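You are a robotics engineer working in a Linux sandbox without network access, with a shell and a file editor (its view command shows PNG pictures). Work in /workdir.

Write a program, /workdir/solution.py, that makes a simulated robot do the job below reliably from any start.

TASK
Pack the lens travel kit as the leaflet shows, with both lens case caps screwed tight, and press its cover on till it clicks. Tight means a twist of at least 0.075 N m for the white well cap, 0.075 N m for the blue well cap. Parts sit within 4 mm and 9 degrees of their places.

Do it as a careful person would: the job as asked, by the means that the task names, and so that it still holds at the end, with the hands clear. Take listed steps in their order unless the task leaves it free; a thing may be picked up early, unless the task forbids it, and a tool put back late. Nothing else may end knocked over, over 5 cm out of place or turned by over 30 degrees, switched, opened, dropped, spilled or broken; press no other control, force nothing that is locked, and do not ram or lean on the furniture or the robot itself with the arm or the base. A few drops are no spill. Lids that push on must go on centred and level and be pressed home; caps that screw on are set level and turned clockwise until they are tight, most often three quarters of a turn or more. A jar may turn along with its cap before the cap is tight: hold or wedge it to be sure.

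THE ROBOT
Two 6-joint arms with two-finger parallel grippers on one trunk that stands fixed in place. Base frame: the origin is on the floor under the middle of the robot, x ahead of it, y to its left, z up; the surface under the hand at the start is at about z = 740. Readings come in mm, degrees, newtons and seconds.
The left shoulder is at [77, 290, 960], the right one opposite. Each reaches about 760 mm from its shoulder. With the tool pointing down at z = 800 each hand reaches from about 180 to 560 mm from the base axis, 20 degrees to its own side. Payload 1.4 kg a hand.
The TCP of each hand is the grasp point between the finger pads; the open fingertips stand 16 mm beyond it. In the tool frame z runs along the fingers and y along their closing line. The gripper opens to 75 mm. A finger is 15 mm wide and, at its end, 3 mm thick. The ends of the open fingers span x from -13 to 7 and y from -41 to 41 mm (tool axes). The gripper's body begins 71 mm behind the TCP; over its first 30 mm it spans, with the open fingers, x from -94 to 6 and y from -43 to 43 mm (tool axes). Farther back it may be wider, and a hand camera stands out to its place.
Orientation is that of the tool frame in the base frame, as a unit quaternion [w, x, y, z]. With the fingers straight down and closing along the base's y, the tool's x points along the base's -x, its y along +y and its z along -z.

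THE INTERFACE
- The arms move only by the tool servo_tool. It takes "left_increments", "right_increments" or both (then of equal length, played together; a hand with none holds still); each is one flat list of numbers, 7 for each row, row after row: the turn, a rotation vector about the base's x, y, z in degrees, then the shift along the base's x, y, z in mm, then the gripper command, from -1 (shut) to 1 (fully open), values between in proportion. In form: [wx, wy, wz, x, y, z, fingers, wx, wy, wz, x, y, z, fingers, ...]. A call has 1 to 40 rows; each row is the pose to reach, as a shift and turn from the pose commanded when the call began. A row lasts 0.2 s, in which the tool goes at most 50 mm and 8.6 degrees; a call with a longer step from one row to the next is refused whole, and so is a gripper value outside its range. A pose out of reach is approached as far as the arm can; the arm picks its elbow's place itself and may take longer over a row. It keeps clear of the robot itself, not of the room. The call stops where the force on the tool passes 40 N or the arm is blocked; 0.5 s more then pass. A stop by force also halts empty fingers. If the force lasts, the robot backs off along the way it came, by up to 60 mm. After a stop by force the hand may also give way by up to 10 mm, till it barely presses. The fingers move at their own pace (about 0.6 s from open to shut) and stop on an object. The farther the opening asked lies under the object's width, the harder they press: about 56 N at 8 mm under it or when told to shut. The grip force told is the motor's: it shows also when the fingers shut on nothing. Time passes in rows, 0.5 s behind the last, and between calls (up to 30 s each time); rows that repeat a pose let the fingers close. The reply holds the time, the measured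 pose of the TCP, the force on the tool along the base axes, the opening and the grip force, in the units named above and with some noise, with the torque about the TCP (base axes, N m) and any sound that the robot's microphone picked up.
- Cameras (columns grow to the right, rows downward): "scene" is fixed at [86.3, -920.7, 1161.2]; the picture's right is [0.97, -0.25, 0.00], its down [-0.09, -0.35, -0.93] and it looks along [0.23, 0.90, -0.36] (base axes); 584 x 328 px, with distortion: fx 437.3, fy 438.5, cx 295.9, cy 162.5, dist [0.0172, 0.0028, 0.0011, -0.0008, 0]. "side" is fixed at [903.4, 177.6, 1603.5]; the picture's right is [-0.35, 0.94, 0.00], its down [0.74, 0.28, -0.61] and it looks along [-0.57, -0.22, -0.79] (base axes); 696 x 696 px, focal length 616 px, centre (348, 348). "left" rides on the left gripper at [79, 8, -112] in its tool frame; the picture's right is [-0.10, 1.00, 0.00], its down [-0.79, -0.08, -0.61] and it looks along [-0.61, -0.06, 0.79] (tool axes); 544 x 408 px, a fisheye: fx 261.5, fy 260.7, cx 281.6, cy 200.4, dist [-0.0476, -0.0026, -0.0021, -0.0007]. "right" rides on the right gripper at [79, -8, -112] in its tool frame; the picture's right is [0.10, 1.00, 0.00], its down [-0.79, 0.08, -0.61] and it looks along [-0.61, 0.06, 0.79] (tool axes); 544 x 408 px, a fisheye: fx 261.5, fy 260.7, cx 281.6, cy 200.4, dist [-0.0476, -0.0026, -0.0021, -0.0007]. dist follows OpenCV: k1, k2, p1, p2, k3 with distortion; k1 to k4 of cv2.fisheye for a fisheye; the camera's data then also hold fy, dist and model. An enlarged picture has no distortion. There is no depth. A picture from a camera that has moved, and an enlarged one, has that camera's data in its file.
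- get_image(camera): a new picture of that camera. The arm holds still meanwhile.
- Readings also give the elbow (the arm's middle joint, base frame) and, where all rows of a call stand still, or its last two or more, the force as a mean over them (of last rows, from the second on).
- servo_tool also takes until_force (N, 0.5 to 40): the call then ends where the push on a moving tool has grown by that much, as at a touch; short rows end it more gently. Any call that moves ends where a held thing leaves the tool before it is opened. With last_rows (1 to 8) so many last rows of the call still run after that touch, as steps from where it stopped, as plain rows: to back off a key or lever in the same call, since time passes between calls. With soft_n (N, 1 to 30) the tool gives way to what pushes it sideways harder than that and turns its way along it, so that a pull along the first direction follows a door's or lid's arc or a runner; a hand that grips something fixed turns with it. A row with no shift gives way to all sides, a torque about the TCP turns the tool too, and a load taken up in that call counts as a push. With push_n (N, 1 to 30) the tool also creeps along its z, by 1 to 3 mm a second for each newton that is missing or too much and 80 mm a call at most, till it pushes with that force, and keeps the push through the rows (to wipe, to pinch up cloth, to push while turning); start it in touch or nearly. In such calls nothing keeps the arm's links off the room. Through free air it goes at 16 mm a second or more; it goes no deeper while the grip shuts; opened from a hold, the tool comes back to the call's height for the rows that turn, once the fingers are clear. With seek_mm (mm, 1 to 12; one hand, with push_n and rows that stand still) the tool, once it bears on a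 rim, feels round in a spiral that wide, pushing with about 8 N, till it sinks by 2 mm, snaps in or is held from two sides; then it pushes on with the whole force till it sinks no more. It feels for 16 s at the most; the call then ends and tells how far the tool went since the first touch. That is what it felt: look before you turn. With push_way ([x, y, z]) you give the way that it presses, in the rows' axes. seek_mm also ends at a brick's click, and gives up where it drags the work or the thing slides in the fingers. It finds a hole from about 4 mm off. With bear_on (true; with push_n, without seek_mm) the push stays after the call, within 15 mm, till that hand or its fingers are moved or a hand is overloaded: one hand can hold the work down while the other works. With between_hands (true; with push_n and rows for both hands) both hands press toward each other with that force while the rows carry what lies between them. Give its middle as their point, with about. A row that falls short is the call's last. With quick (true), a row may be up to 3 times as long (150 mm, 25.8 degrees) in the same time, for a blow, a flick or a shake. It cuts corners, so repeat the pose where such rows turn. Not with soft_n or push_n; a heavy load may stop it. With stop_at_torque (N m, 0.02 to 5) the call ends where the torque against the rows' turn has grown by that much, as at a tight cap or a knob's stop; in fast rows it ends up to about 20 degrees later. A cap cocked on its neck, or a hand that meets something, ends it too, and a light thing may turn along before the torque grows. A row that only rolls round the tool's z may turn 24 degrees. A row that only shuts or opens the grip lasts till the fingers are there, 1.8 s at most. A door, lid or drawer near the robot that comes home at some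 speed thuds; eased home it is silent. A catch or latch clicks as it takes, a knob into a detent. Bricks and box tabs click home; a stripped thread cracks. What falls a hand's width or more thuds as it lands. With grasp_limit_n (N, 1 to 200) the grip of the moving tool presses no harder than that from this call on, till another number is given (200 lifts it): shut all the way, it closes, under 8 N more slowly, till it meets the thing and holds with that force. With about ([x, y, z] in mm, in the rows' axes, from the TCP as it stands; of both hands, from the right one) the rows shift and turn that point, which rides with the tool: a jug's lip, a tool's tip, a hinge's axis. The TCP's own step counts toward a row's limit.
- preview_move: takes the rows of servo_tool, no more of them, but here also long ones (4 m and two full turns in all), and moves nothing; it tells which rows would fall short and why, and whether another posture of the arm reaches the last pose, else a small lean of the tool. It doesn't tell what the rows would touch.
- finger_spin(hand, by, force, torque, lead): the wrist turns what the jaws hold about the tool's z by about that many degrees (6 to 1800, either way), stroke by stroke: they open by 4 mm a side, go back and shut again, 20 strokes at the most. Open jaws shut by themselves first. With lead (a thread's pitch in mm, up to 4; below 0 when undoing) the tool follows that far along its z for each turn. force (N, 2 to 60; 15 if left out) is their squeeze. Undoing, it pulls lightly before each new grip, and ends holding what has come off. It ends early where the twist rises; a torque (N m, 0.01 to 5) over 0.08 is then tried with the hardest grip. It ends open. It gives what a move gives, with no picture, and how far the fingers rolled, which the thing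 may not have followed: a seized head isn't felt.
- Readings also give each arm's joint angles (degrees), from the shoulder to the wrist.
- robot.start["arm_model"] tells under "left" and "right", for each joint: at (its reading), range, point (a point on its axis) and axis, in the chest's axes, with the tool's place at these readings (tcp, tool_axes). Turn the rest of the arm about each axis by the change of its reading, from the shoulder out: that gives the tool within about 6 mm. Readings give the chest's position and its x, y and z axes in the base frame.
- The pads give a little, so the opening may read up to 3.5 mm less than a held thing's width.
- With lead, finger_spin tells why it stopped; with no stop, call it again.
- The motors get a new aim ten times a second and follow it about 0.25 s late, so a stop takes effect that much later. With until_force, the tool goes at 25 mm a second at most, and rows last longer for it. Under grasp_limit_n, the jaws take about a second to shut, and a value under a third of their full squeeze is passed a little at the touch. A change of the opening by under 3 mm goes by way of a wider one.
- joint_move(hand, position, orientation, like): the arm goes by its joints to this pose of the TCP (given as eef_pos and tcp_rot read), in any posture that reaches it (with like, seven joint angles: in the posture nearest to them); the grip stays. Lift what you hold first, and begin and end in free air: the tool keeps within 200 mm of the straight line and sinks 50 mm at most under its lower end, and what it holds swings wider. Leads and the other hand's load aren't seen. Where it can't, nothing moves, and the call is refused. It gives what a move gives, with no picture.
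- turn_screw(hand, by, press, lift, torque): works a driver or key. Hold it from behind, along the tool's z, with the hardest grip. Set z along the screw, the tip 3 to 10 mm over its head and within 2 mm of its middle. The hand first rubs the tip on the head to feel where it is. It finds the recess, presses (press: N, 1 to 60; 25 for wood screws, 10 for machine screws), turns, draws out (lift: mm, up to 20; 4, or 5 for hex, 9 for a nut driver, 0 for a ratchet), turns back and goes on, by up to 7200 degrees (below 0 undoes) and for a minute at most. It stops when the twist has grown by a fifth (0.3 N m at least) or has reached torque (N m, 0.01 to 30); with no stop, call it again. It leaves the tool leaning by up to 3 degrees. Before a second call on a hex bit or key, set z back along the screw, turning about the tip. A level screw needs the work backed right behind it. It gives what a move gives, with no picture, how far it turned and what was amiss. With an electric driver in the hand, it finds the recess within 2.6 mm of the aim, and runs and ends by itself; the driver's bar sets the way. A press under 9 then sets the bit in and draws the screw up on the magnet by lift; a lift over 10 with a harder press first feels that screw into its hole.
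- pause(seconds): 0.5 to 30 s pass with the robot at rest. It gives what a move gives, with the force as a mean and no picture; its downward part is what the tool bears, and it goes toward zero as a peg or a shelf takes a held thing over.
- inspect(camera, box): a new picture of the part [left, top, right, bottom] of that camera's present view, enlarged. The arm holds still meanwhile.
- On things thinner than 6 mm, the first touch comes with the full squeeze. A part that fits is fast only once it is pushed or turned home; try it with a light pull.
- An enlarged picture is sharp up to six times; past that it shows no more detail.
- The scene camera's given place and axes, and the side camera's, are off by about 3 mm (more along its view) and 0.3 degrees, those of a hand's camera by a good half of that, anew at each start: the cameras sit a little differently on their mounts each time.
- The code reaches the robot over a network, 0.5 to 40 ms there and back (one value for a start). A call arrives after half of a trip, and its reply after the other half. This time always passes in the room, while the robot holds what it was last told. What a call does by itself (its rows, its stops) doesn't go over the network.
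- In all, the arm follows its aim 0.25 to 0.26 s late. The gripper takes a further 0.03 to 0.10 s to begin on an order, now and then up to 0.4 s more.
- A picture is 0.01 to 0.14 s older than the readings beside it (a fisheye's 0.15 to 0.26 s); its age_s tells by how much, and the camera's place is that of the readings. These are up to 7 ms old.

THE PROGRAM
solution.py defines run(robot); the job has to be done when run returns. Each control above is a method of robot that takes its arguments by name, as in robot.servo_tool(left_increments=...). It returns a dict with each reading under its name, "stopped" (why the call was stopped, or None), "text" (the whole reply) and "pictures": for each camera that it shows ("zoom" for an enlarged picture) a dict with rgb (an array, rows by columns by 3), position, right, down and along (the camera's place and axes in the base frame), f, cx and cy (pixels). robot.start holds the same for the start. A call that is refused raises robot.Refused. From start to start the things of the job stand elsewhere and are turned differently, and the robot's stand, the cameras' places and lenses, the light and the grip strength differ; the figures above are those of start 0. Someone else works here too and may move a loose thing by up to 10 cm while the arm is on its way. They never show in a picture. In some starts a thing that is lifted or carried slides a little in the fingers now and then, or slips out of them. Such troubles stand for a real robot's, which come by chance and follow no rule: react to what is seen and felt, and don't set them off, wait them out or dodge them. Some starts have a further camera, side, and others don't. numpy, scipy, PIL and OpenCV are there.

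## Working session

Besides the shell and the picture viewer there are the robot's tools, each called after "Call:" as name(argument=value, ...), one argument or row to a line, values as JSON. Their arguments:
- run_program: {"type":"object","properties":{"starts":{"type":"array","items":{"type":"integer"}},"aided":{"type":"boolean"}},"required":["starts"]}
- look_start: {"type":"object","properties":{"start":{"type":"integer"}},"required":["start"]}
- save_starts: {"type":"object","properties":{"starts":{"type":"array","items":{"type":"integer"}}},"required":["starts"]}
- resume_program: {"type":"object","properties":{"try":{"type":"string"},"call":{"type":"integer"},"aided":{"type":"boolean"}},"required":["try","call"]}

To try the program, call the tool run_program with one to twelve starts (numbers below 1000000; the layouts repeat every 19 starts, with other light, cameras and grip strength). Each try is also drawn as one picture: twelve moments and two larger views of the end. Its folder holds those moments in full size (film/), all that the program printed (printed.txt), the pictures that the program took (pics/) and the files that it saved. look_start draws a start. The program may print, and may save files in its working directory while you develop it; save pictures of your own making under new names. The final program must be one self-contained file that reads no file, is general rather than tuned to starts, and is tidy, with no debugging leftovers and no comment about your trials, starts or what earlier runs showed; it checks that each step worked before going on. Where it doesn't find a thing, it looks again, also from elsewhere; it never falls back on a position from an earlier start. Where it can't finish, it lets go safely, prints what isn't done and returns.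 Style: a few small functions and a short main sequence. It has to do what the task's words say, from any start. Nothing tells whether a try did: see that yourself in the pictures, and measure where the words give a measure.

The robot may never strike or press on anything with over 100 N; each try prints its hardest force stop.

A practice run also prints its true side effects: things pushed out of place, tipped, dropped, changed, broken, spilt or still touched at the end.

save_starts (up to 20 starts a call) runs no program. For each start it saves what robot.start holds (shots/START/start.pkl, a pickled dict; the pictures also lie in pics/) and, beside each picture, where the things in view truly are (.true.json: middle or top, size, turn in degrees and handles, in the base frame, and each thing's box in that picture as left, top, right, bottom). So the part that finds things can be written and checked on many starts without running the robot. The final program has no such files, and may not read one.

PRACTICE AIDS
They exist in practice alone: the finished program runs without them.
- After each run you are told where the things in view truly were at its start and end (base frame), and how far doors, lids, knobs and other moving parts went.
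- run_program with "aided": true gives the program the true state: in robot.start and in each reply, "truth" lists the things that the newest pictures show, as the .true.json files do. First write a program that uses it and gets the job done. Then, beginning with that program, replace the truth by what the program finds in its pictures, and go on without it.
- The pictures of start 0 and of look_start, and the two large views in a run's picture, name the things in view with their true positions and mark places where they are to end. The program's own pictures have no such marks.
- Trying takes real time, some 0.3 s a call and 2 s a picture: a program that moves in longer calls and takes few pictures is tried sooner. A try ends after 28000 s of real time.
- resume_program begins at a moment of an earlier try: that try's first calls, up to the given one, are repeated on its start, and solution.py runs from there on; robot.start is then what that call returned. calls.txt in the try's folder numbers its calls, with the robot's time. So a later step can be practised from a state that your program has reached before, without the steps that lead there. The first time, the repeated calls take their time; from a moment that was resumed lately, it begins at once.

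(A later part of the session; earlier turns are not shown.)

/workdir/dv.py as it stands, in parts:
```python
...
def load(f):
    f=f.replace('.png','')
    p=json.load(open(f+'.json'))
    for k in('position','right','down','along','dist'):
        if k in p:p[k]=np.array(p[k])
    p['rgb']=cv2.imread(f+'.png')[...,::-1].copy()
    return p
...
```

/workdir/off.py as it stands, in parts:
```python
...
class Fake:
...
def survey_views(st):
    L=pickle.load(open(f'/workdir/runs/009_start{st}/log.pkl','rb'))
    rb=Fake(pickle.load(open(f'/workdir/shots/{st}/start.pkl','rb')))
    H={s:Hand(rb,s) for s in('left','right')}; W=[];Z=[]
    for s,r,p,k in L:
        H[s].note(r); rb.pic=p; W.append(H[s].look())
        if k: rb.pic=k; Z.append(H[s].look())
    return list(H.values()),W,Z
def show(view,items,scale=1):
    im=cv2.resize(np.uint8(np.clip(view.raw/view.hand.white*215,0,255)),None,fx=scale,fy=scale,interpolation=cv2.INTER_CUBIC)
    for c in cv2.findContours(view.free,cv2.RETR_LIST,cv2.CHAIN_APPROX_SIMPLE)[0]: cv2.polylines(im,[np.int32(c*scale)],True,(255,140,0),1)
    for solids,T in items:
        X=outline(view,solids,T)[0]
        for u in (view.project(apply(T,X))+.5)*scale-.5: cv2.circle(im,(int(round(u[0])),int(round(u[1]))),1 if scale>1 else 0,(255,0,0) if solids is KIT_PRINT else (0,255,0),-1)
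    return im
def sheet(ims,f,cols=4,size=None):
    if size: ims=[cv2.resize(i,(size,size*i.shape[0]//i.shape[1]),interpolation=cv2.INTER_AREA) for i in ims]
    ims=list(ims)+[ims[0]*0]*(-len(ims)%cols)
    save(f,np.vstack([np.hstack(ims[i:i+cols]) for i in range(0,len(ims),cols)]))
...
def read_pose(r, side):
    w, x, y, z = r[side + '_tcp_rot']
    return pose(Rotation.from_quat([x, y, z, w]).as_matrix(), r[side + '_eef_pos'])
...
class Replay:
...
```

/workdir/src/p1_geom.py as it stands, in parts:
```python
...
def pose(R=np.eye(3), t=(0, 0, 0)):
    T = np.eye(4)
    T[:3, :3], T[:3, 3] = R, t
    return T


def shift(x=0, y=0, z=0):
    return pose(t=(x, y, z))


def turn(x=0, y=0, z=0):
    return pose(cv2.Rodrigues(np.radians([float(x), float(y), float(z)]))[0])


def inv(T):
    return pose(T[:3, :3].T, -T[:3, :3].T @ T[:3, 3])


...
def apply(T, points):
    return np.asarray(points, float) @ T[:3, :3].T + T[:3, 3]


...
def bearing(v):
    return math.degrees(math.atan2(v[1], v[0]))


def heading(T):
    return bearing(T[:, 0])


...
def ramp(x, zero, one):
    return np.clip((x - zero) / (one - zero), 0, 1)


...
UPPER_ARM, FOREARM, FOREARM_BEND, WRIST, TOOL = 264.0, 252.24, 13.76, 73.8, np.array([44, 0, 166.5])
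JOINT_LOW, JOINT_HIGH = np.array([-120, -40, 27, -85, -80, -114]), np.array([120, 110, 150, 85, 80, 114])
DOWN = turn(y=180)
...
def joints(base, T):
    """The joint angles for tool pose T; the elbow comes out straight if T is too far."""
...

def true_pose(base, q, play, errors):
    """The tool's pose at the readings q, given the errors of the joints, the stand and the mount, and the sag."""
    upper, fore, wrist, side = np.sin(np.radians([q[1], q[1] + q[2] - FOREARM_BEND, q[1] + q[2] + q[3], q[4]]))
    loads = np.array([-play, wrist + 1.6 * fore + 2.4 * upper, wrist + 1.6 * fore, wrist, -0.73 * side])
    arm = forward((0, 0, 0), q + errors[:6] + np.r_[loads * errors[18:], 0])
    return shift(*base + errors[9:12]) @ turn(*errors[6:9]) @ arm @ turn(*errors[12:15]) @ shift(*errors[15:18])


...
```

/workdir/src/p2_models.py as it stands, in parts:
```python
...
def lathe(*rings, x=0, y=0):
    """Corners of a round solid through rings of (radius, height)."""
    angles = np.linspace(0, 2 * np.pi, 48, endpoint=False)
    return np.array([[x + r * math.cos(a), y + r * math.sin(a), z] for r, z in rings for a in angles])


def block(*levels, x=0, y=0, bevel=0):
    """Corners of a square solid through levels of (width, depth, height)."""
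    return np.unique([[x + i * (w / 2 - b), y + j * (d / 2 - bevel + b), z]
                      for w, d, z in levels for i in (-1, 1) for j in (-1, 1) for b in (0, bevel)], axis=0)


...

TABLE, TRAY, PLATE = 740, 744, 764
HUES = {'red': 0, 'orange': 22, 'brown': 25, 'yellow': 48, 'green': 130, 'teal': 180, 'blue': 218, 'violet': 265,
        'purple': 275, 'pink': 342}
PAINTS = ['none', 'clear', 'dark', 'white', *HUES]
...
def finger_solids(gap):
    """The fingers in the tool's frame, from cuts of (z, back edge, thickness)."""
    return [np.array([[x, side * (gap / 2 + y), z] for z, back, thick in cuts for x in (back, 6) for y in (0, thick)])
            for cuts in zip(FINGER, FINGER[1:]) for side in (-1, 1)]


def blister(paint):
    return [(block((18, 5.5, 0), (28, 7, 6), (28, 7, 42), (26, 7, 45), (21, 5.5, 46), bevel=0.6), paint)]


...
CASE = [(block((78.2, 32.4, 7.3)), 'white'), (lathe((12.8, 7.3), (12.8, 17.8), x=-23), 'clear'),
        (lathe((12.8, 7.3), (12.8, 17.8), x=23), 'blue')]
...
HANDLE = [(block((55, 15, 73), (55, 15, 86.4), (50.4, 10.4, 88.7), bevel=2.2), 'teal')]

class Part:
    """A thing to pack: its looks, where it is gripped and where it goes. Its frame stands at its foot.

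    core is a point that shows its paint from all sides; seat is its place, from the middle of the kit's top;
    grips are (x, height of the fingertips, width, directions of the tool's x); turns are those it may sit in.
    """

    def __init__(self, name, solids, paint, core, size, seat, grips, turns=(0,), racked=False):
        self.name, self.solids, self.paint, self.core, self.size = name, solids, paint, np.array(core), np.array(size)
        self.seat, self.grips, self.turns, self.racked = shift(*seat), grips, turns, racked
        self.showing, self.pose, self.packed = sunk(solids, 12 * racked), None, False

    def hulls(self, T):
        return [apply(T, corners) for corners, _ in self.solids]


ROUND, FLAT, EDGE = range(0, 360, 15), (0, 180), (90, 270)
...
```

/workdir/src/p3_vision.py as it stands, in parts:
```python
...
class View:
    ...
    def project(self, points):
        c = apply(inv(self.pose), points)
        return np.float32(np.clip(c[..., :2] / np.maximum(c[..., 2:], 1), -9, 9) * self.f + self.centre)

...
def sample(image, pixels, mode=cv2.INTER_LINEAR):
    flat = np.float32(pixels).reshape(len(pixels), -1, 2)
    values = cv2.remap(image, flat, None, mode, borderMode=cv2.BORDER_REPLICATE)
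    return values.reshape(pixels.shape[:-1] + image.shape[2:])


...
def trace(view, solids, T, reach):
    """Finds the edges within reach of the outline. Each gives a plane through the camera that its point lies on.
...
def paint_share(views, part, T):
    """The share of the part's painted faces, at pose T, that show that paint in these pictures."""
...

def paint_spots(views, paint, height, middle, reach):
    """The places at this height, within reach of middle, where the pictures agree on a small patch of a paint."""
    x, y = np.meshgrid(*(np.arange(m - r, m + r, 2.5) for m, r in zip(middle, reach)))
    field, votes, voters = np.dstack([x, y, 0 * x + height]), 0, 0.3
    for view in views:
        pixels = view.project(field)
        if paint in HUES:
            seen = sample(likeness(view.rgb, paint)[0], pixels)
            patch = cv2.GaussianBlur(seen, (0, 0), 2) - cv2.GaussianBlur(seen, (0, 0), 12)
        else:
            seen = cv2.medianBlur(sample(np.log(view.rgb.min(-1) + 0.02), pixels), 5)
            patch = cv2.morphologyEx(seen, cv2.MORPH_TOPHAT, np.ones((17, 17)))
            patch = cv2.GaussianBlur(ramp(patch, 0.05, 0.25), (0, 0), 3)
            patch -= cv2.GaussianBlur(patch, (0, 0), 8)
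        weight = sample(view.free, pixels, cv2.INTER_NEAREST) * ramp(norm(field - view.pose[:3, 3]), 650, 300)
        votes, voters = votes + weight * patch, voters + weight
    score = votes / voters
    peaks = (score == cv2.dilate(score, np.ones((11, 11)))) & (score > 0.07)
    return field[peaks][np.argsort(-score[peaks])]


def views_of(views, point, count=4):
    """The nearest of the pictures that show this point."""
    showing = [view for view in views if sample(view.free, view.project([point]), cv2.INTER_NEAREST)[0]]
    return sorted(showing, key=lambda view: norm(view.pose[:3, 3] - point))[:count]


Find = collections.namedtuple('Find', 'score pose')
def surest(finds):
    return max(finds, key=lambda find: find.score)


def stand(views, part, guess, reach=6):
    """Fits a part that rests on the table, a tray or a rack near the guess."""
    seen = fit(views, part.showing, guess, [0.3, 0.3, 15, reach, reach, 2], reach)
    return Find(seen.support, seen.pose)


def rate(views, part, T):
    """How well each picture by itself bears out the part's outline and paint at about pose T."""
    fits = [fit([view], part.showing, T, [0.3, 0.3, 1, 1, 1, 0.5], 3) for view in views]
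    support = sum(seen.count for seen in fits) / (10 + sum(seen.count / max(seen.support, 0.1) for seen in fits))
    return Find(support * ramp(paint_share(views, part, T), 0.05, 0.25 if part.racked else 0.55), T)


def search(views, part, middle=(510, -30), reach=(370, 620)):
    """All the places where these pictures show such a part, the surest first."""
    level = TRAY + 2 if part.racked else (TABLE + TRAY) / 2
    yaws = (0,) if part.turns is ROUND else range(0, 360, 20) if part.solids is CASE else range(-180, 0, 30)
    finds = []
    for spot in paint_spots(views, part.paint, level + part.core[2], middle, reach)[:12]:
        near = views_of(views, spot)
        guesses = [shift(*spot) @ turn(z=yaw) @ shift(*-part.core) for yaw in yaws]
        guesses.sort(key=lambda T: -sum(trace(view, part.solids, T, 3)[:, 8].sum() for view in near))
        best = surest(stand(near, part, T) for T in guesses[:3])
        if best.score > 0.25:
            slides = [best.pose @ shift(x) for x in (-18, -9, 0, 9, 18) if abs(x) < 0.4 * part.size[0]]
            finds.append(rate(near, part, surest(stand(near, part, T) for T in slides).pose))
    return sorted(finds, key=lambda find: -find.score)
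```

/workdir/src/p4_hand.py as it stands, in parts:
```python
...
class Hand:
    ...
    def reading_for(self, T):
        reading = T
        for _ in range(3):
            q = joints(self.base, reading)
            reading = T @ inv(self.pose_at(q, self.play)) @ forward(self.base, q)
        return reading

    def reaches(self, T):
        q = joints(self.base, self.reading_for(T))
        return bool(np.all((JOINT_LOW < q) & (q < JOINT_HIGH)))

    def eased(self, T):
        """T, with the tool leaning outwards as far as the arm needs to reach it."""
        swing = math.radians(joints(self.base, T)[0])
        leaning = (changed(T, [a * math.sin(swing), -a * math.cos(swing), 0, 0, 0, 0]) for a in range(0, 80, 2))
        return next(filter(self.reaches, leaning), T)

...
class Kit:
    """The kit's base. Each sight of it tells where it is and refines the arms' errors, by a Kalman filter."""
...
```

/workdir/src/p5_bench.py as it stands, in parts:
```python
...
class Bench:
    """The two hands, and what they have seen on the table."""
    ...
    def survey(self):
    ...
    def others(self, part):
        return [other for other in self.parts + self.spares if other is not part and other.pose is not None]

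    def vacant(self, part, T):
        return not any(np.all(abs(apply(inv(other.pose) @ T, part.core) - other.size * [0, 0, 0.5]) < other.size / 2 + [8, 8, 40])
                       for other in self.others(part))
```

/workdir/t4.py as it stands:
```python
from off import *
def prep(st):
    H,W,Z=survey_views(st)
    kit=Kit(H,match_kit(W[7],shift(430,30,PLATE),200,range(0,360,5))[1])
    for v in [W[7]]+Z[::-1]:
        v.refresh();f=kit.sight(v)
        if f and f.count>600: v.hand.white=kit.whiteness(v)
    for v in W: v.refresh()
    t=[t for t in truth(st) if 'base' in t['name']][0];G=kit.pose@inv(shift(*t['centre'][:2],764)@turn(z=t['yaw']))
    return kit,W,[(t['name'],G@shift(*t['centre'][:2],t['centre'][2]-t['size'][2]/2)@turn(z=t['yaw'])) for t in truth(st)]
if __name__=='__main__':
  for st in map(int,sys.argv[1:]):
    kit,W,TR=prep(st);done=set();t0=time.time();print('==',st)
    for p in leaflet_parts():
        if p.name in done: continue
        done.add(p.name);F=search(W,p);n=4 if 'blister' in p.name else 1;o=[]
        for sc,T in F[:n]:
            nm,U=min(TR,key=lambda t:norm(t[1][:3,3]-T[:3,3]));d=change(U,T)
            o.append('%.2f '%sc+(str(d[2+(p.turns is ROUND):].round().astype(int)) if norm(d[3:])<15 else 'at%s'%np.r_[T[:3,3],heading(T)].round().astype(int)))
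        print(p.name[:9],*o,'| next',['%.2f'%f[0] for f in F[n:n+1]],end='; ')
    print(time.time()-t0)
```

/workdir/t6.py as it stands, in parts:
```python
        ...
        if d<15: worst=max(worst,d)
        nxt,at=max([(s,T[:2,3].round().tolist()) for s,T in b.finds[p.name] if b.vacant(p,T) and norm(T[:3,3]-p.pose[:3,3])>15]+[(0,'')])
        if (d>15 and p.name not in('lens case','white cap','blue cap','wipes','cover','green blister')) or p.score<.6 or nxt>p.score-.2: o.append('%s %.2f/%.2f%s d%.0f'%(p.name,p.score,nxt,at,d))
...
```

View /workdir/tmp/s.png

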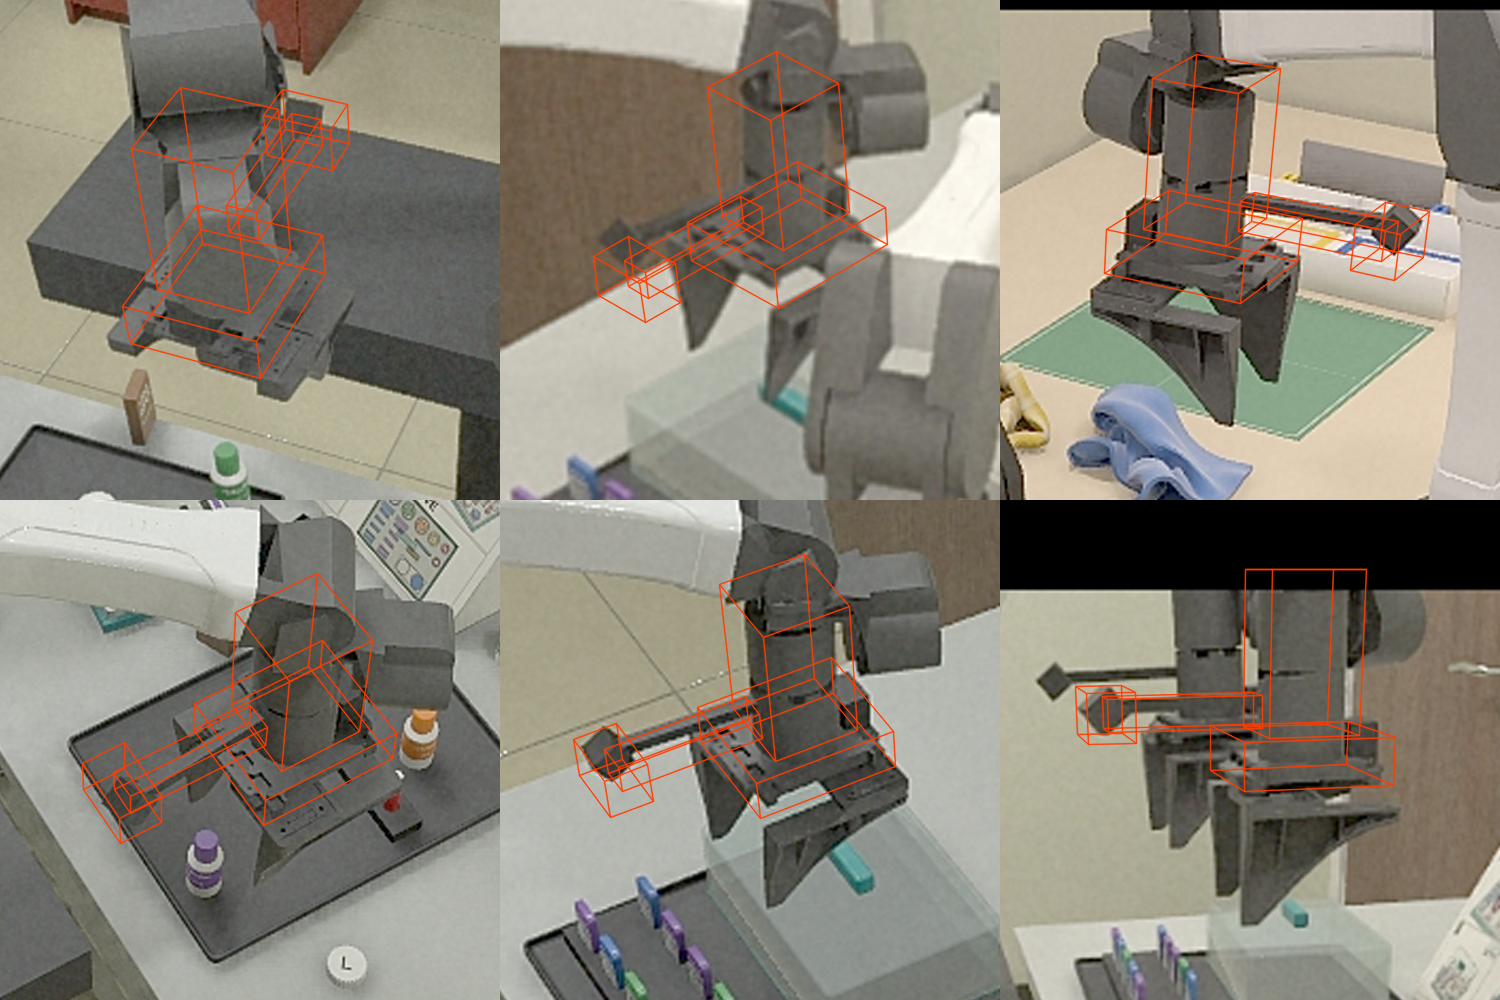

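```bash
cd /workdir && python3 - <<'E'
s=open('/workdir/src/p2_models.py').read()
s=s.replace('''def blister(paint):''','''GRIPPER = [block((100, 86, -54), (100, 86, -101), x=-44), block((60, 60, -101), (60, 60, -240), x=-44),
           block((30, 44, -106), (30, 44, -136), x=87), block((100, 24, -110), (100, 24, -128), x=35)]


def blister(paint):''',1)
s=s.replace('''        return [apply(T, corners) for corners, _ in self.solids]
''','''        return [apply(T, corners) for corners, _ in self.solids + SHELL * (self.solids is HANDLE)]
''')
s=s.replace('''

class Part:''','''SHELL = [(block((212, 152, 0), (212, 152, 73)), 'clear')]


class Part:''',1)
open('/workdir/src/p2_models.py','w').write(s)
s=open('/workdir/src/p3_vision.py').read()
s=s.replace("middle=(510, -30), reach=(370, 620)","middle=(515, -30), reach=(350, 600)")
s=s.replace("    yaws = (0,) if part.turns is ROUND else range(0, 360, 20) if part.solids is CASE else range(-180, 0, 30)\n",
"    yaws = (-90,) if part.turns is ROUND or part.racked else range(0, 360 // len(part.turns), 20)\n")
open('/workdir/src/p3_vision.py','w').write(s)
s=open('/workdir/src/p4_hand.py').read()
s=s.replace('''    def reaches(self, T):
        q = joints(self.base, self.reading_for(T))
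        return bool(np.all((JOINT_LOW < q) & (q < JOINT_HIGH)))
''','''    def leeway(self, T):
        """By how many degrees the joints stay within their limits at pose T."""
        rough = leeway(joints(self.base, T))
        return rough if rough < -8 or rough > 25 else leeway(joints(self.base, self.reading_for(T)))
''').replace("return next(filter(self.reaches, leaning), T)","return next((U for U in leaning if self.leeway(U) > 0), T)")
open('/workdir/src/p4_hand.py','w').write(s)
s=open('/workdir/src/p1_geom.py').read()
s=s.replace('''def true_pose(''','''def leeway(q):
    return min((q - JOINT_LOW).min(), (JOINT_HIGH - q).min())


def true_pose(''')
open('/workdir/src/p1_geom.py','w').write(s)
s=open('/workdir/src/p5_bench.py').read()
a=s.index("    def vacant(")
s=s[:a]+'''    def vacant(self, part, T):
        taken = [(other.pose, other.size) for other in self.others(part)] + [(self.kit.pose, KIT_SIZE)]
        return all(np.any(abs(apply(inv(U) @ T, part.core)[:2]) > size[:2] / 2 + 8) for U, size in taken)

    def lay_out(self):
        """The tool rack tells where its tray's rim is, and roughly where the leaflet stands behind it."""
        mirror, tube, wand = (part.pose[:3, 3] for part in self.parts if part.name in ('mirror', 'tweezers tube', 'wand'))
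        self.tray = shift(*tube[:2]) @ turn(z=bearing(mirror - wand) - 90) @ shift(-40, 13)
        rims = [(5, 240, -158, 0), (5, 240, 158, 0), (320, 5, 0, -118), (320, 5, 0, 118)]
        self.fixtures = [apply(self.tray, block((w, d, TRAY + 6), x=x, y=y)) for w, d, x, y in rims]
        self.fixtures.append(apply(self.tray, block((40, 220, TRAY + 14), x=40)))
        self.fixtures.append(np.array([[tube[0] + x, tube[1] + y, z] for y in (75, 550)
                                       for x, z in ((125, TABLE), (300, TABLE + 280))]))

    def obstacles(self, part):
        hulls = [hull for other in self.others(part) for hull in other.hulls(other.pose)]
        return hulls + self.fixtures + [apply(self.kit.pose, block((*KIT_SIZE[:2], -3))), block((4000, 4000, TABLE - 2))]
'''
open('/workdir/src/p5_bench.py','w').write(s)
s=open('/workdir/src/p2_models.py').read()
s=s.replace("TABLE, TRAY, PLATE = 740, 744, 764\n","TABLE, TRAY, PLATE = 740, 744, 764\nKIT_SIZE = np.array([216, 156, 24])\n")
open('/workdir/src/p2_models.py','w').write(s)
E
cat > src/p6_plan.py <<'E'


# ---------------------------------------------------------------- choosing a grip

Grip = collections.namedtuple('Grip', 'hand tool width')
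TILTS = (-30, -20, -10, 0, 10, 20, 28, 35, 42, 48, 54, 59, 63, 67, 71, 75)


def tool_on_part(x, tips, azimuth, tilt):
    """The tool's pose on a part: pads on the upright line through x, the lowest fingertip corner at height tips."""
    bite = 6 if tilt < 65 else 2
    height = tips + bite * math.cos(math.radians(tilt)) + 6.5 * abs(math.sin(math.radians(tilt)))
    return shift(x, 0, height) @ turn(z=azimuth) @ turn(y=-tilt) @ DOWN @ shift(0.5, 0, bite - 16)


class Planner:
    """Weighs the grips on one part by how well the arms reach them and how clear they stay of other things."""

    def __init__(self, bench, part):
        self.bench, self.part = bench, part
        around = np.radians(np.r_[np.arange(0, 360, 7.5) + heading(bench.kit.pose), np.arange(0, 360, 90) + heading(bench.tray)])
        self.ways = np.array([[math.cos(a) * math.cos(b), math.sin(a) * math.cos(b), math.sin(b)]
                              for a in around for b in np.radians([0, 10, 20, 32, 45, 60, 75, 90])])
        self.extents = np.array([(hull @ self.ways.T).max(0) for hull in bench.obstacles(part)])

    def clearances(self, hulls):
        """How far these solids stay from each obstacle, if they come from above."""
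        nearest = (np.array(hulls) @ self.ways.T).min(1)
        return (nearest[:, None] - self.extents).max(2).min(0)

    def cost(self, hand, T, gap):
        room = hand.leeway(T)
        if room < 0 or hand.leeway(shift(z=30) @ T) < 0:
            return np.inf
        clear = self.clearances(apply(T, finger_solids(gap) + GRIPPER))
        return 4 * math.exp(-room / 6) + 10 * np.exp(-clear / 2.5).sum()

    def costs(self, T, slack):
        """The cost of each grip, by hand, kind, tilt and azimuth, on the part at pose T."""
        table = np.full((2, len(self.part.grips), len(TILTS), len(ROUND)), np.inf)
        for index in np.ndindex(table.shape):
            azimuths = self.part.grips[index[1]][3]
            if ROUND[index[3]] in azimuths:
                hand, tool, width = self.grip(index)
                table[index] = self.cost(hand, T @ tool, width + slack) + (TILTS[index[2]] / 35) ** 2 + (azimuths is EDGE)
        return table

    def grip(self, index):
        x, tips, width, _ = self.part.grips[index[1]]
        return Grip(self.bench.hands[index[0]], tool_on_part(x, tips, ROUND[index[3]], TILTS[index[2]]), width)

    def cheapest(self, picks, places, turns):
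        """The cost and the grip of the best way from one pose to another, and the turn that the part arrives in."""
        total = np.array([picks + np.roll(places, -angle // 15, axis=-1) for angle in turns])
        which, *index = np.unravel_index(total.argmin(), total.shape)
        self.index = index
        return total.min(), self.grip(index), turns[which]
E
cat > t9.py <<'E'
from off import *
LAY={**pickle.load(open('tmp/layA.pkl','rb')),**pickle.load(open('tmp/layB.pkl','rb'))}
def bench(st):
    b=Bench(Fake(pickle.load(open(f'shots/{st}/start.pkl','rb'))));D=LAY[st]
    b.kit=Kit(b.hands,np.eye(4));b.kit.state=D['kit']
    for h in b.hands: i=D['order'].index(h.side);h.errors=D['kit'][23*i:23*i+23]
    for p,T in zip(b.parts+b.spares,D['poses']): p.pose=T
    if b.parts[-1].pose is None: b.parts[-1].pose=shift(585,245,744)@turn(z=-90)
    b.lay_out();return b
if __name__=='__main__':
  for st in map(int,sys.argv[1:]):
    b=bench(st);o=[];t0=time.time()
    for p in b.parts:
        P=Planner(b,p);S=b.kit.pose@p.seat;A=P.costs(p.pose,12);B=P.costs(S,5);c,g,a=P.cheapest(A,B,p.turns);i=P.index
        cl=lambda T,s:P.clearances(apply(T@g.tool,finger_solids(g.width+s)+GRIPPER))[:-2].min()
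        if c>14 or TILTS[i[2]]>42: o.append('%s c%.0f(%.0f+%.0f) %s k%d t%d cl%.0f/%.0f'%(p.name[:8],c,A.min(),B.min(),g.hand.side[0],i[1],TILTS[i[2]],cl(p.pose,12),cl(S@turn(z=a),5)))
        p.pose=S@turn(z=a)
    print(st,*o,'t%.0f'%(time.time()-t0),sep='; ')
E
sed -i "s/+\[(0,'')\]/+[(0,[])]/" t6.py
(python3 t6.py tmp/layA.pkl 0 2 3 4 5 6 7 8 9 > tmp/a.txt 2>&1; python3 t9.py 0 2 3 4 5 6 7 8 9 > tmp/c.txt 2>&1 ) & python3 t6.py tmp/layB.pkl 10 11 13 14 15 16 17 18 >tmp/b.txt ; python3 t9.py 10 11 13 14 15 16 17 18; wait; cat tmp/c.txt; cat tmp/a.txt tmp/b.txt | sed 's/[a-z ]*0\.[0-9]*\/0\.[0-3][^;]*;//g'
```

```text
10; solution c5(0+1) r k0 t54 cl42/18; cleaner  cinf(inf+1) r k0 t-30 cl46/2; t4
11; t7
0; t6
Traceback (most recent call last):
  File "/workdir/t9.py", line 12, in <module>
    b=bench(st);o=[];t0=time.time()
  File "/workdir/t9.py", line 9, in bench
    b.lay_out();return b
    ~~~~~~~~~^^
  File "/workdir/src/p5_bench.py", line 88, in lay_out
    mirror, tube, wand = (part.pose[:3, 3] for part in self.parts if part.name in ('mirror', 'tweezers tube', 'wand'))
    ^^^^^^^^^^^^^^^^^^
  File "/workdir/src/p5_bench.py", line 88, in <genexpr>
    mirror, tube, wand = (part.pose[:3, 3] for part in self.parts if part.name in ('mirror', 'tweezers tube', 'wand'))
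                          ~~~~~~~~~^^^^^^^
TypeError: 'NoneType' object is not subscriptable
0; worst 4.4; t16
2; worst 3.9; white cap 0.55/0.43[166.0, 219.0] d72; blue blister 0.68/0.59[519.0, -264.0] d2; blue blister 0.66/0.59[519.0, -264.0] d3; blue blister 0.63/0.59[519.0, -264.0] d3; blue blister 0.60/0.59[519.0, -264.0] d3; mirror MISSING; t14
3; worst 3.6; t17
4; worst 3.0; white cap 0.59/0.54[158.0, -195.0] d90; t16
5; worst 3.2; t16
6; worst 6.3; white cap 0.83/0.67[164.0, 235.0] d205; blue blister 0.76/0.59[495.0, -596.0] d4; blue blister 0.76/0.59[495.0, -596.0] d4; blue blister 0.70/0.59[495.0, -596.0] d1; blue blister 0.62/0.59[495.0, -596.0] d3; t16
7; worst 3.2; blue blister 0.58/0.49[502.0, -546.0] d2; blue blister 0.58/0.49[502.0, -546.0] d2; t15
8; worst 3.0; t17
9; worst 7.9; t16
10; worst 5.4; t15
11; worst 3.5; t17
13; worst 2.4; blue blister 0.59/0.43[547.0, -283.0] d2; blue blister 0.59/0.43[547.0, -283.0] d2; blue blister 0.59/0.43[547.0, -283.0] d2; mirror MISSING; cover MISSING; t16
14; worst 5.3; t15
15; worst 5.6; t16
16; worst 5.8; blue blister 0.71/0.51[309.0, 434.0] d2; blue blister 0.69/0.51[309.0, 434.0] d2; blue blister 0.65/0.51[309.0, 434.0] d193; blue blister 0.54/0.51[309.0, 434.0] d3; t16
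17; worst 3.8; blue blister 0.66/0.58[397.0, 324.0] d2; blue blister 0.60/0.58[397.0, 324.0] d25; blue blister 0.60/0.58[397.0, 324.0] d0; blue blister 0.59/0.58[397.0, 324.0] d2; t17
18; worst 3.7; mirror MISSING; t17Traceback (most recent call last):
  File "/workdir/t9.py", line 12, in <module>
    b=bench(st);o=[];t0=time.time()
  File "/workdir/t9.py", line 9, in bench
    b.lay_out();return b
    ~~~~~~~~~^^
  File "/workdir/src/p5_bench.py", line 88, in lay_out
    mirror, tube, wand = (part.pose[:3, 3] for part in self.parts if part.name in ('mirror', 'tweezers tube', 'wand'))
    ^^^^^^^^^^^^^^^^^^
  File "/workdir/src/p5_bench.py", line 88, in <genexpr>
    mirror, tube, wand = (part.pose[:3, 3] for part in self.parts if part.name in ('mirror', 'tweezers tube', 'wand'))
                          ~~~~~~~~~^^^^^^^
TypeError: 'NoneType' object is not subscriptable
```

```bash
cd /workdir && python3 - <<'E'
s=open('/workdir/src/p3_vision.py').read()
a=s.index("    finds = []\n    for spot in paint_spots");b=s.index("    return sorted(finds")
s=s[:a]+'''    length, width, _ = np.ptp([corners for corners, paint in part.solids if paint == part.paint][0], axis=0)
    slides = [x for x in range(-21, 22, 7) if abs(x) < (length - width) / 2 + 2]
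    finds = []
    for spot in paint_spots(views, part.paint, level + part.core[2], middle, reach)[:14]:
        near = views_of(views, spot)
        guesses = [shift(*spot) @ turn(z=yaw) @ shift(*[x, 0, 0] - part.core) for yaw in yaws for x in slides]
        guesses.sort(key=lambda T: -sum(trace(view, part.showing, T, 4)[:, 8].sum() for view in near))
        best = surest(stand(near, part, T) for T in guesses[:4])
        if best.score > 0.2:
            finds.append(rate(near, part, stand(near, part, best.pose).pose))
'''+s[b:]
open('/workdir/src/p3_vision.py','w').write(s)
s=open('/workdir/src/p5_bench.py').read()
s=s.replace("size[:2] / 2 + 8)","size[:2] / 2 + 8 + 12 * part.racked)")
open('/workdir/src/p5_bench.py','w').write(s)
E
(python3 t6.py tmp/layA.pkl 0 2 3 4 5 6 7 8 9 > tmp/a.txt 2>&1; python3 t9.py 0 2 3 4 5 6 7 8 9 > tmp/c.txt 2>&1 ) & python3 t6.py tmp/layB.pkl 10 11 13 14 15 16 17 18 >tmp/b.txt ; python3 t9.py 10 11 13 14 15 16 17 18 2>&1 | tail -12; wait; tail -12 tmp/c.txt; cat tmp/a.txt tmp/b.txt | sed 's/[a-z ]*0\.[0-9]*\/0\.[0-3][^;]*;//g'
```

```text
10; solution c5(0+1) r k0 t54 cl41/18; cleaner  cinf(inf+1) r k0 t-30 cl46/2; t5
11; t7
13; lens cas c41(1+1) r k1 t48 cl9/75; blue bli c9(0+3) r k0 t48 cl12/4; cleaner  c4(2+0) r k0 t48 cl37/18; cover c10(1+1) l k1 t63 cl5/23; t5
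14; t8
15; t7
16; t8
17; solution c4(0+1) r k0 t48 cl45/26; saline b cinf(inf+1) r k0 t-30 cl16/2; t5
18; blue bli cinf(1+1) r k0 t-30 cl2/4; t7
0; t8
2; cleaner  c5(2+0) r k0 t54 cl46/9; t6
3; t8
4; white ca c12(8+3) r k0 t48 cl2/5; mirror c5(0+0) l k0 t48 cl33/23; wipes c6(3+1) r k0 t54 cl26/7; t7
5; wipes c1292(1235+1) r k1 t71 cl-10/9; t8
6; wand c643411984861332(643411984861317+1) l k0 t63 cl-79/3; t8
7; solution c4(0+0) r k0 t48 cl48/13; t7
8; cleaner  c4(2+0) r k0 t48 cl9/15; t7
9; wipes cinf(inf+1) r k0 t-30 cl-67/2; cleaner  c6(3+0) r k0 t59 cl27/15; t6
0; worst 4.6; t27
2; worst 3.9; t25
3; worst 3.6; t28
4; worst 3.0; white cap 0.59/0.54[158.0, -195.0] d90; t25
5; worst 3.1; white cap 0.85/0.75[158.0, -486.0] d60; t27
6; worst 6.3; white cap 0.85/0.67[164.0, 235.0] d205; blue blister 0.76/0.59[495.0, -596.0] d4; blue blister 0.76/0.59[495.0, -596.0] d4; blue blister 0.69/0.59[495.0, -596.0] d1; blue blister 0.62/0.59[495.0, -596.0] d3; t26
7; worst 3.2; blue blister 0.58/0.49[502.0, -546.0] d2; blue blister 0.55/0.49[502.0, -546.0] d3; t26
8; worst 2.9; t26
9; worst 7.9; t26
10; worst 5.4; t25
11; worst 3.4; blue blister 0.72/0.59[251.0, 379.0] d1; blue blister 0.63/0.59[251.0, 379.0] d2; blue blister 0.61/0.59[251.0, 379.0] d181; t27
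13; worst 2.8; cover MISSING; t24
14; worst 5.2; t25
15; worst 5.6; t27
16; worst 5.8; blue blister 0.71/0.51[309.0, 434.0] d2; blue blister 0.68/0.51[309.0, 434.0] d2; blue blister 0.65/0.51[309.0, 434.0] d192; blue blister 0.54/0.51[309.0, 434.0] d3; t26
17; worst 3.7; t27
18; worst 3.7; t26
```

```bash
cd /workdir && grep -h '^6;\|^11;\|^16;' tmp/a.txt tmp/b.txt | cut -c1-600; cat > t10.py <<'E'
from t9 import *
r=pickle.load(open('shots/0/start.pkl','rb'));m=r['arm_model']['right']
print([(j['at'],j['range']) for j in (m['joints'] if isinstance(m,dict) and 'joints' in m else m)] if True else 0, joints(np.array([60,-300,960.]),read_pose(r,'right')))
for st,n in[(10,'cleaner bottle'),(17,'saline bottle'),(9,'wipes'),(5,'wipes'),(6,'wand')]:
    b=bench(st);p=[p for p in b.parts if p.name==n][0];h=b.hands[0];c=p.pose[:3,3];a=bearing(c-h.base);print(st,n,c,heading(p.pose),'bearing',a,'tube',b.tray[:2,3]+[40,-13],h.errors[9:12])
    if 'bottle' in n:
      for t in(63,67,71,75,80):
        for back in range(-10,60):
            T=shift(*c)@turn(z=a)@shift(-back)@tool_on_part(0,51,0,t)
            if h.leeway(T)>0: print('   ',t,'short by',back,joints(h.base,h.reading_for(T)),'cam z',apply(T,GRIPPER[2])[:,2].min().round());break
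for st in(11,16): print([p.pose[:3,3] for p in bench(st).parts if p.name=='blue blister'],[p.pose[:3,3] for p in bench(st).parts if p.name in('blue cap','lens case')])
E
python3 t10.py
```

```text
6; worst 6.3; white cap 0.85/0.67[164.0, 235.0] d205; blue blister 0.76/0.59[495.0, -596.0] d4; blue blister 0.76/0.59[495.0, -596.0] d4; blue blister 0.69/0.59[495.0, -596.0] d1; blue blister 0.62/0.59[495.0, -596.0] d3; wand 0.38/0.07[787.0, 1.0] d430; green blister 0.54/0.00[] d42; t26
11; worst 3.4; blue blister 0.72/0.59[251.0, 379.0] d1; blue blister 0.63/0.59[251.0, 379.0] d2; blue blister 0.61/0.59[251.0, 379.0] d181; purple blister 0.51/0.00[] d3; t27
16; worst 5.8; blue blister 0.71/0.51[309.0, 434.0] d2; blue blister 0.68/0.51[309.0, 434.0] d2; blue blister 0.65/0.51[309.0, 434.0] d192; blue blister 0.54/0.51[309.0, 434.0] d3; purple blister 0.54/0.00[] d4; green blister 0.57/0.00[] d44; t26Traceback (most recent call last):
  File "/workdir/t10.py", line 3, in <module>
    print([(j['at'],j['range']) for j in (m['joints'] if isinstance(m,dict) and 'joints' in m else m)] if True else 0, joints(np.array([60,-300,960.]),read_pose(r,'right')))
            ~^^^^^^
TypeError: string indices must be integers, not 'str'
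```

```bash
cd /workdir && sed -i "3s/.*/print(str({k:m[k] for k in m if k in('at','range')} or m)[:900], joints(np.array([60,-300,960.]),read_pose(r,'right')))/" t10.py && python3 t10.py
```

```text
{'at': [29.23, 12.8, 0.0, 94.13, 72.8, 89.6, 29.34], 'range': [[-148.0, 173.0], [-88.0, 118.0], [0.0, 0.0], [2.0, 175.0], [-88.0, 88.0], [2.0, 178.0], [-118.0, 118.0]]} [29.21 12.86 94.08 72.84 -0.4  29.33]
10 cleaner bottle [ 818.08 -282.93  738.85] -92.5734296765947 bearing 1.2898041532210385 tube [ 574.19 -279.07] [-11.29   1.02  -1.38]
    63 short by 34 [ 0.57 83.92 28.25  7.44 -1.21 -2.74] cam z 760.0
    67 short by 20 [ 0.57 86.15 27.03  2.41 -1.21 -2.74] cam z 749.0
    71 short by 12 [ 0.57 87.53 27.73 -3.69 -1.21 -2.73] cam z 739.0
    75 short by 5 [ 0.57 89.64 27.09 -9.17 -1.21 -2.72] cam z 729.0
    80 short by 0 [  0.57  91.07  28.98 -17.51  -1.22  -2.71] cam z 716.0
17 saline bottle [ 825.78 -243.92  739.91] -85.47481153622569 bearing 4.188289207093703 tube [ 566.45 -271.16] [ 8.54  2.83 -0.83]
    63 short by 29 [ 4.24 79.97 35.49 -0.86 -0.44  4.2 ] cam z 761.0
    67 short by 16 [ 4.24 81.34 36.09 -6.85 -0.44  4.21] cam z 750.0
    71 short by 8 [  4.24  82.86  36.56 -12.85  -0.44   4.23] cam z 740.0
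    75 short by 1 [  4.25  84.81  36.29 -18.54  -0.43   4.25] cam z 730.0
    80 short by -5 [  4.25  87.18  36.29 -25.93  -0.43   4.26] cam z 718.0
9 wipes [ 784.32 -349.07  742.95] 133.08661072940725 bearing -3.8757792958089397 tube [ 525.51 -380.76] [ 4.33 -2.86 -0.9 ]
5 wipes [ 609.24 -328.7   742.17] 102.25433985338562 bearing -2.991575764394543 tube [ 423.06 -384.99] [ 1.3   0.8  -0.91]
6 wand [780.53 174.1  744.09] -88.94023398220831 bearing 33.34433651583122 tube [ 513.26 -288.79] [-2.57  1.31 -2.99]
[array([301.97, 423.45, 748.71]), array([305.59, 248.18, 745.5 ]), array([253.42, 290.75, 745.98]), array([ 456.14, -590.91,  748.08])] [array([219.5 , -31.76, 738.65]), array([ 626.7 , -318.59,  742.87])]
[array([311.37, 258.53, 745.11]), array([259.39, 301.64, 745.87]), array([ 456.37, -593.53,  748.93]), array([258.06, 389.63, 747.  ])] [array([ 375.8 , -470.12,  741.04]), array([464.22,  99.93, 740.07])]
```

```bash
cd /workdir && python3 - <<'E'
s=open('/workdir/src/p3_vision.py').read()
s=s.replace('''def paint_spots(''','''def ground_share(views, part, T):
    """The share of the ground about a part at pose T that is grey, or dark where it has to be a rack."""
    ring = apply(T, lathe((part.size[0] / 2 + 10, 12 * part.racked)))
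    colours = np.vstack([sample(view.rgb, view.project(ring)) for view in views])
    light = colours.max(1)
    return np.mean((np.ptp(colours, axis=1) < 0.04 + 0.12 * light) & (light < (0.55 if part.racked else 9)))


def paint_spots(''')
s=s.replace('''    return Find(support * ramp(paint_share(views, part, T), 0.05, 0.25 if part.racked else 0.55), T)''',
'''    paint = ramp(paint_share(views, part, T), 0.05, 0.25 if part.racked else 0.55)
    return Find(support * paint * ramp(ground_share(views, part, T), 0.15, 0.4), T)''').replace("outline and paint at about","outline, paint and ground at about")
open('/workdir/src/p3_vision.py','w').write(s)
s=open('/workdir/src/p4_hand.py').read()
s=s.replace("rough < -8 or rough > 25","rough < -8 or rough > 30")
open('/workdir/src/p4_hand.py','w').write(s)
s=open('/workdir/src/p1_geom.py').read()
s=s.replace("[-120, -40, 27,","[-120, -40, 19,")
open('/workdir/src/p1_geom.py','w').write(s)
E
cat > t7.py <<'E'
from off import *
ims=[]
for st,n,c in[(6,'wand',(465,-298,746)),(7,'blue blister',(293,370,746))]:
    b=Bench(Replay(f'01[45]_start{st}',lenient=True));b.parts=[p for p in b.parts if p.name==n];b.spares=[];b.survey();p=b.parts[0];c=np.array(c,float)
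    print(st,n,[('%.2f g%.2f'%(s,ground_share(views_of(b.views,T[:3,3]+p.core),p,T)),np.r_[T[:3,3],heading(T)].round().astype(int).tolist()) for s,T in b.finds[n][:7]],paint_spots(b.views,p.paint,746+p.core[2],(515,-30),(350,600))[:14,:2].round().tolist())
    for v in views_of(b.views,c+p.core)[:4]:
        im=show(v,[(p.solids,T) for s,T in b.finds[n] if s>.35],2);u=np.int32(np.clip(v.project(c+p.core)*2,170,1088-170))
        ims.append(im[u[1]-170:u[1]+170,u[0]-170:u[0]+170])
    ims+=[ims[0]*0]*(-len(ims)%4)
sheet(ims,'tmp/s.png',4,280)
E
python3 t7.py
```

```text
6 wand [('0.90 g0.68', [453, -303, 747, -92]), ('0.00 g0.10', [781, 174, 744, -89]), ('0.00 g0.01', [267, 96, 751, -90]), ('0.00 g0.14', [618, 40, 749, -92]), ('0.00 g0.01', [787, 1, 747, -91])] [[452.0, -302.0], [780.0, 175.0], [825.0, 45.0], [268.0, 92.0], [822.0, -78.0], [612.0, 40.0], [792.0, 0.0], [472.0, -235.0], [775.0, -112.0], [838.0, -32.0], [828.0, -58.0], [808.0, -98.0]]
7 blue blister [('0.81 g0.85', [339, 500, 746, -89]), ('0.77 g0.87', [341, 324, 746, -90]), ('0.58 g0.86', [289, 456, 748, -87]), ('0.55 g0.85', [290, 367, 748, -91]), ('0.38 g0.66', [408, -247, 740, -77]), ('0.35 g0.91', [465, -115, 747, -93]), ('0.32 g0.73', [362, -187, 741, -77])] [[340.0, 320.0], [340.0, 500.0], [288.0, 365.0], [288.0, 455.0], [492.0, -540.0], [468.0, -120.0], [455.0, -612.0], [565.0, -618.0], [400.0, -242.0], [440.0, 220.0], [358.0, -185.0], [578.0, -90.0], [718.0, 162.0], [615.0, -12.0]]
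```

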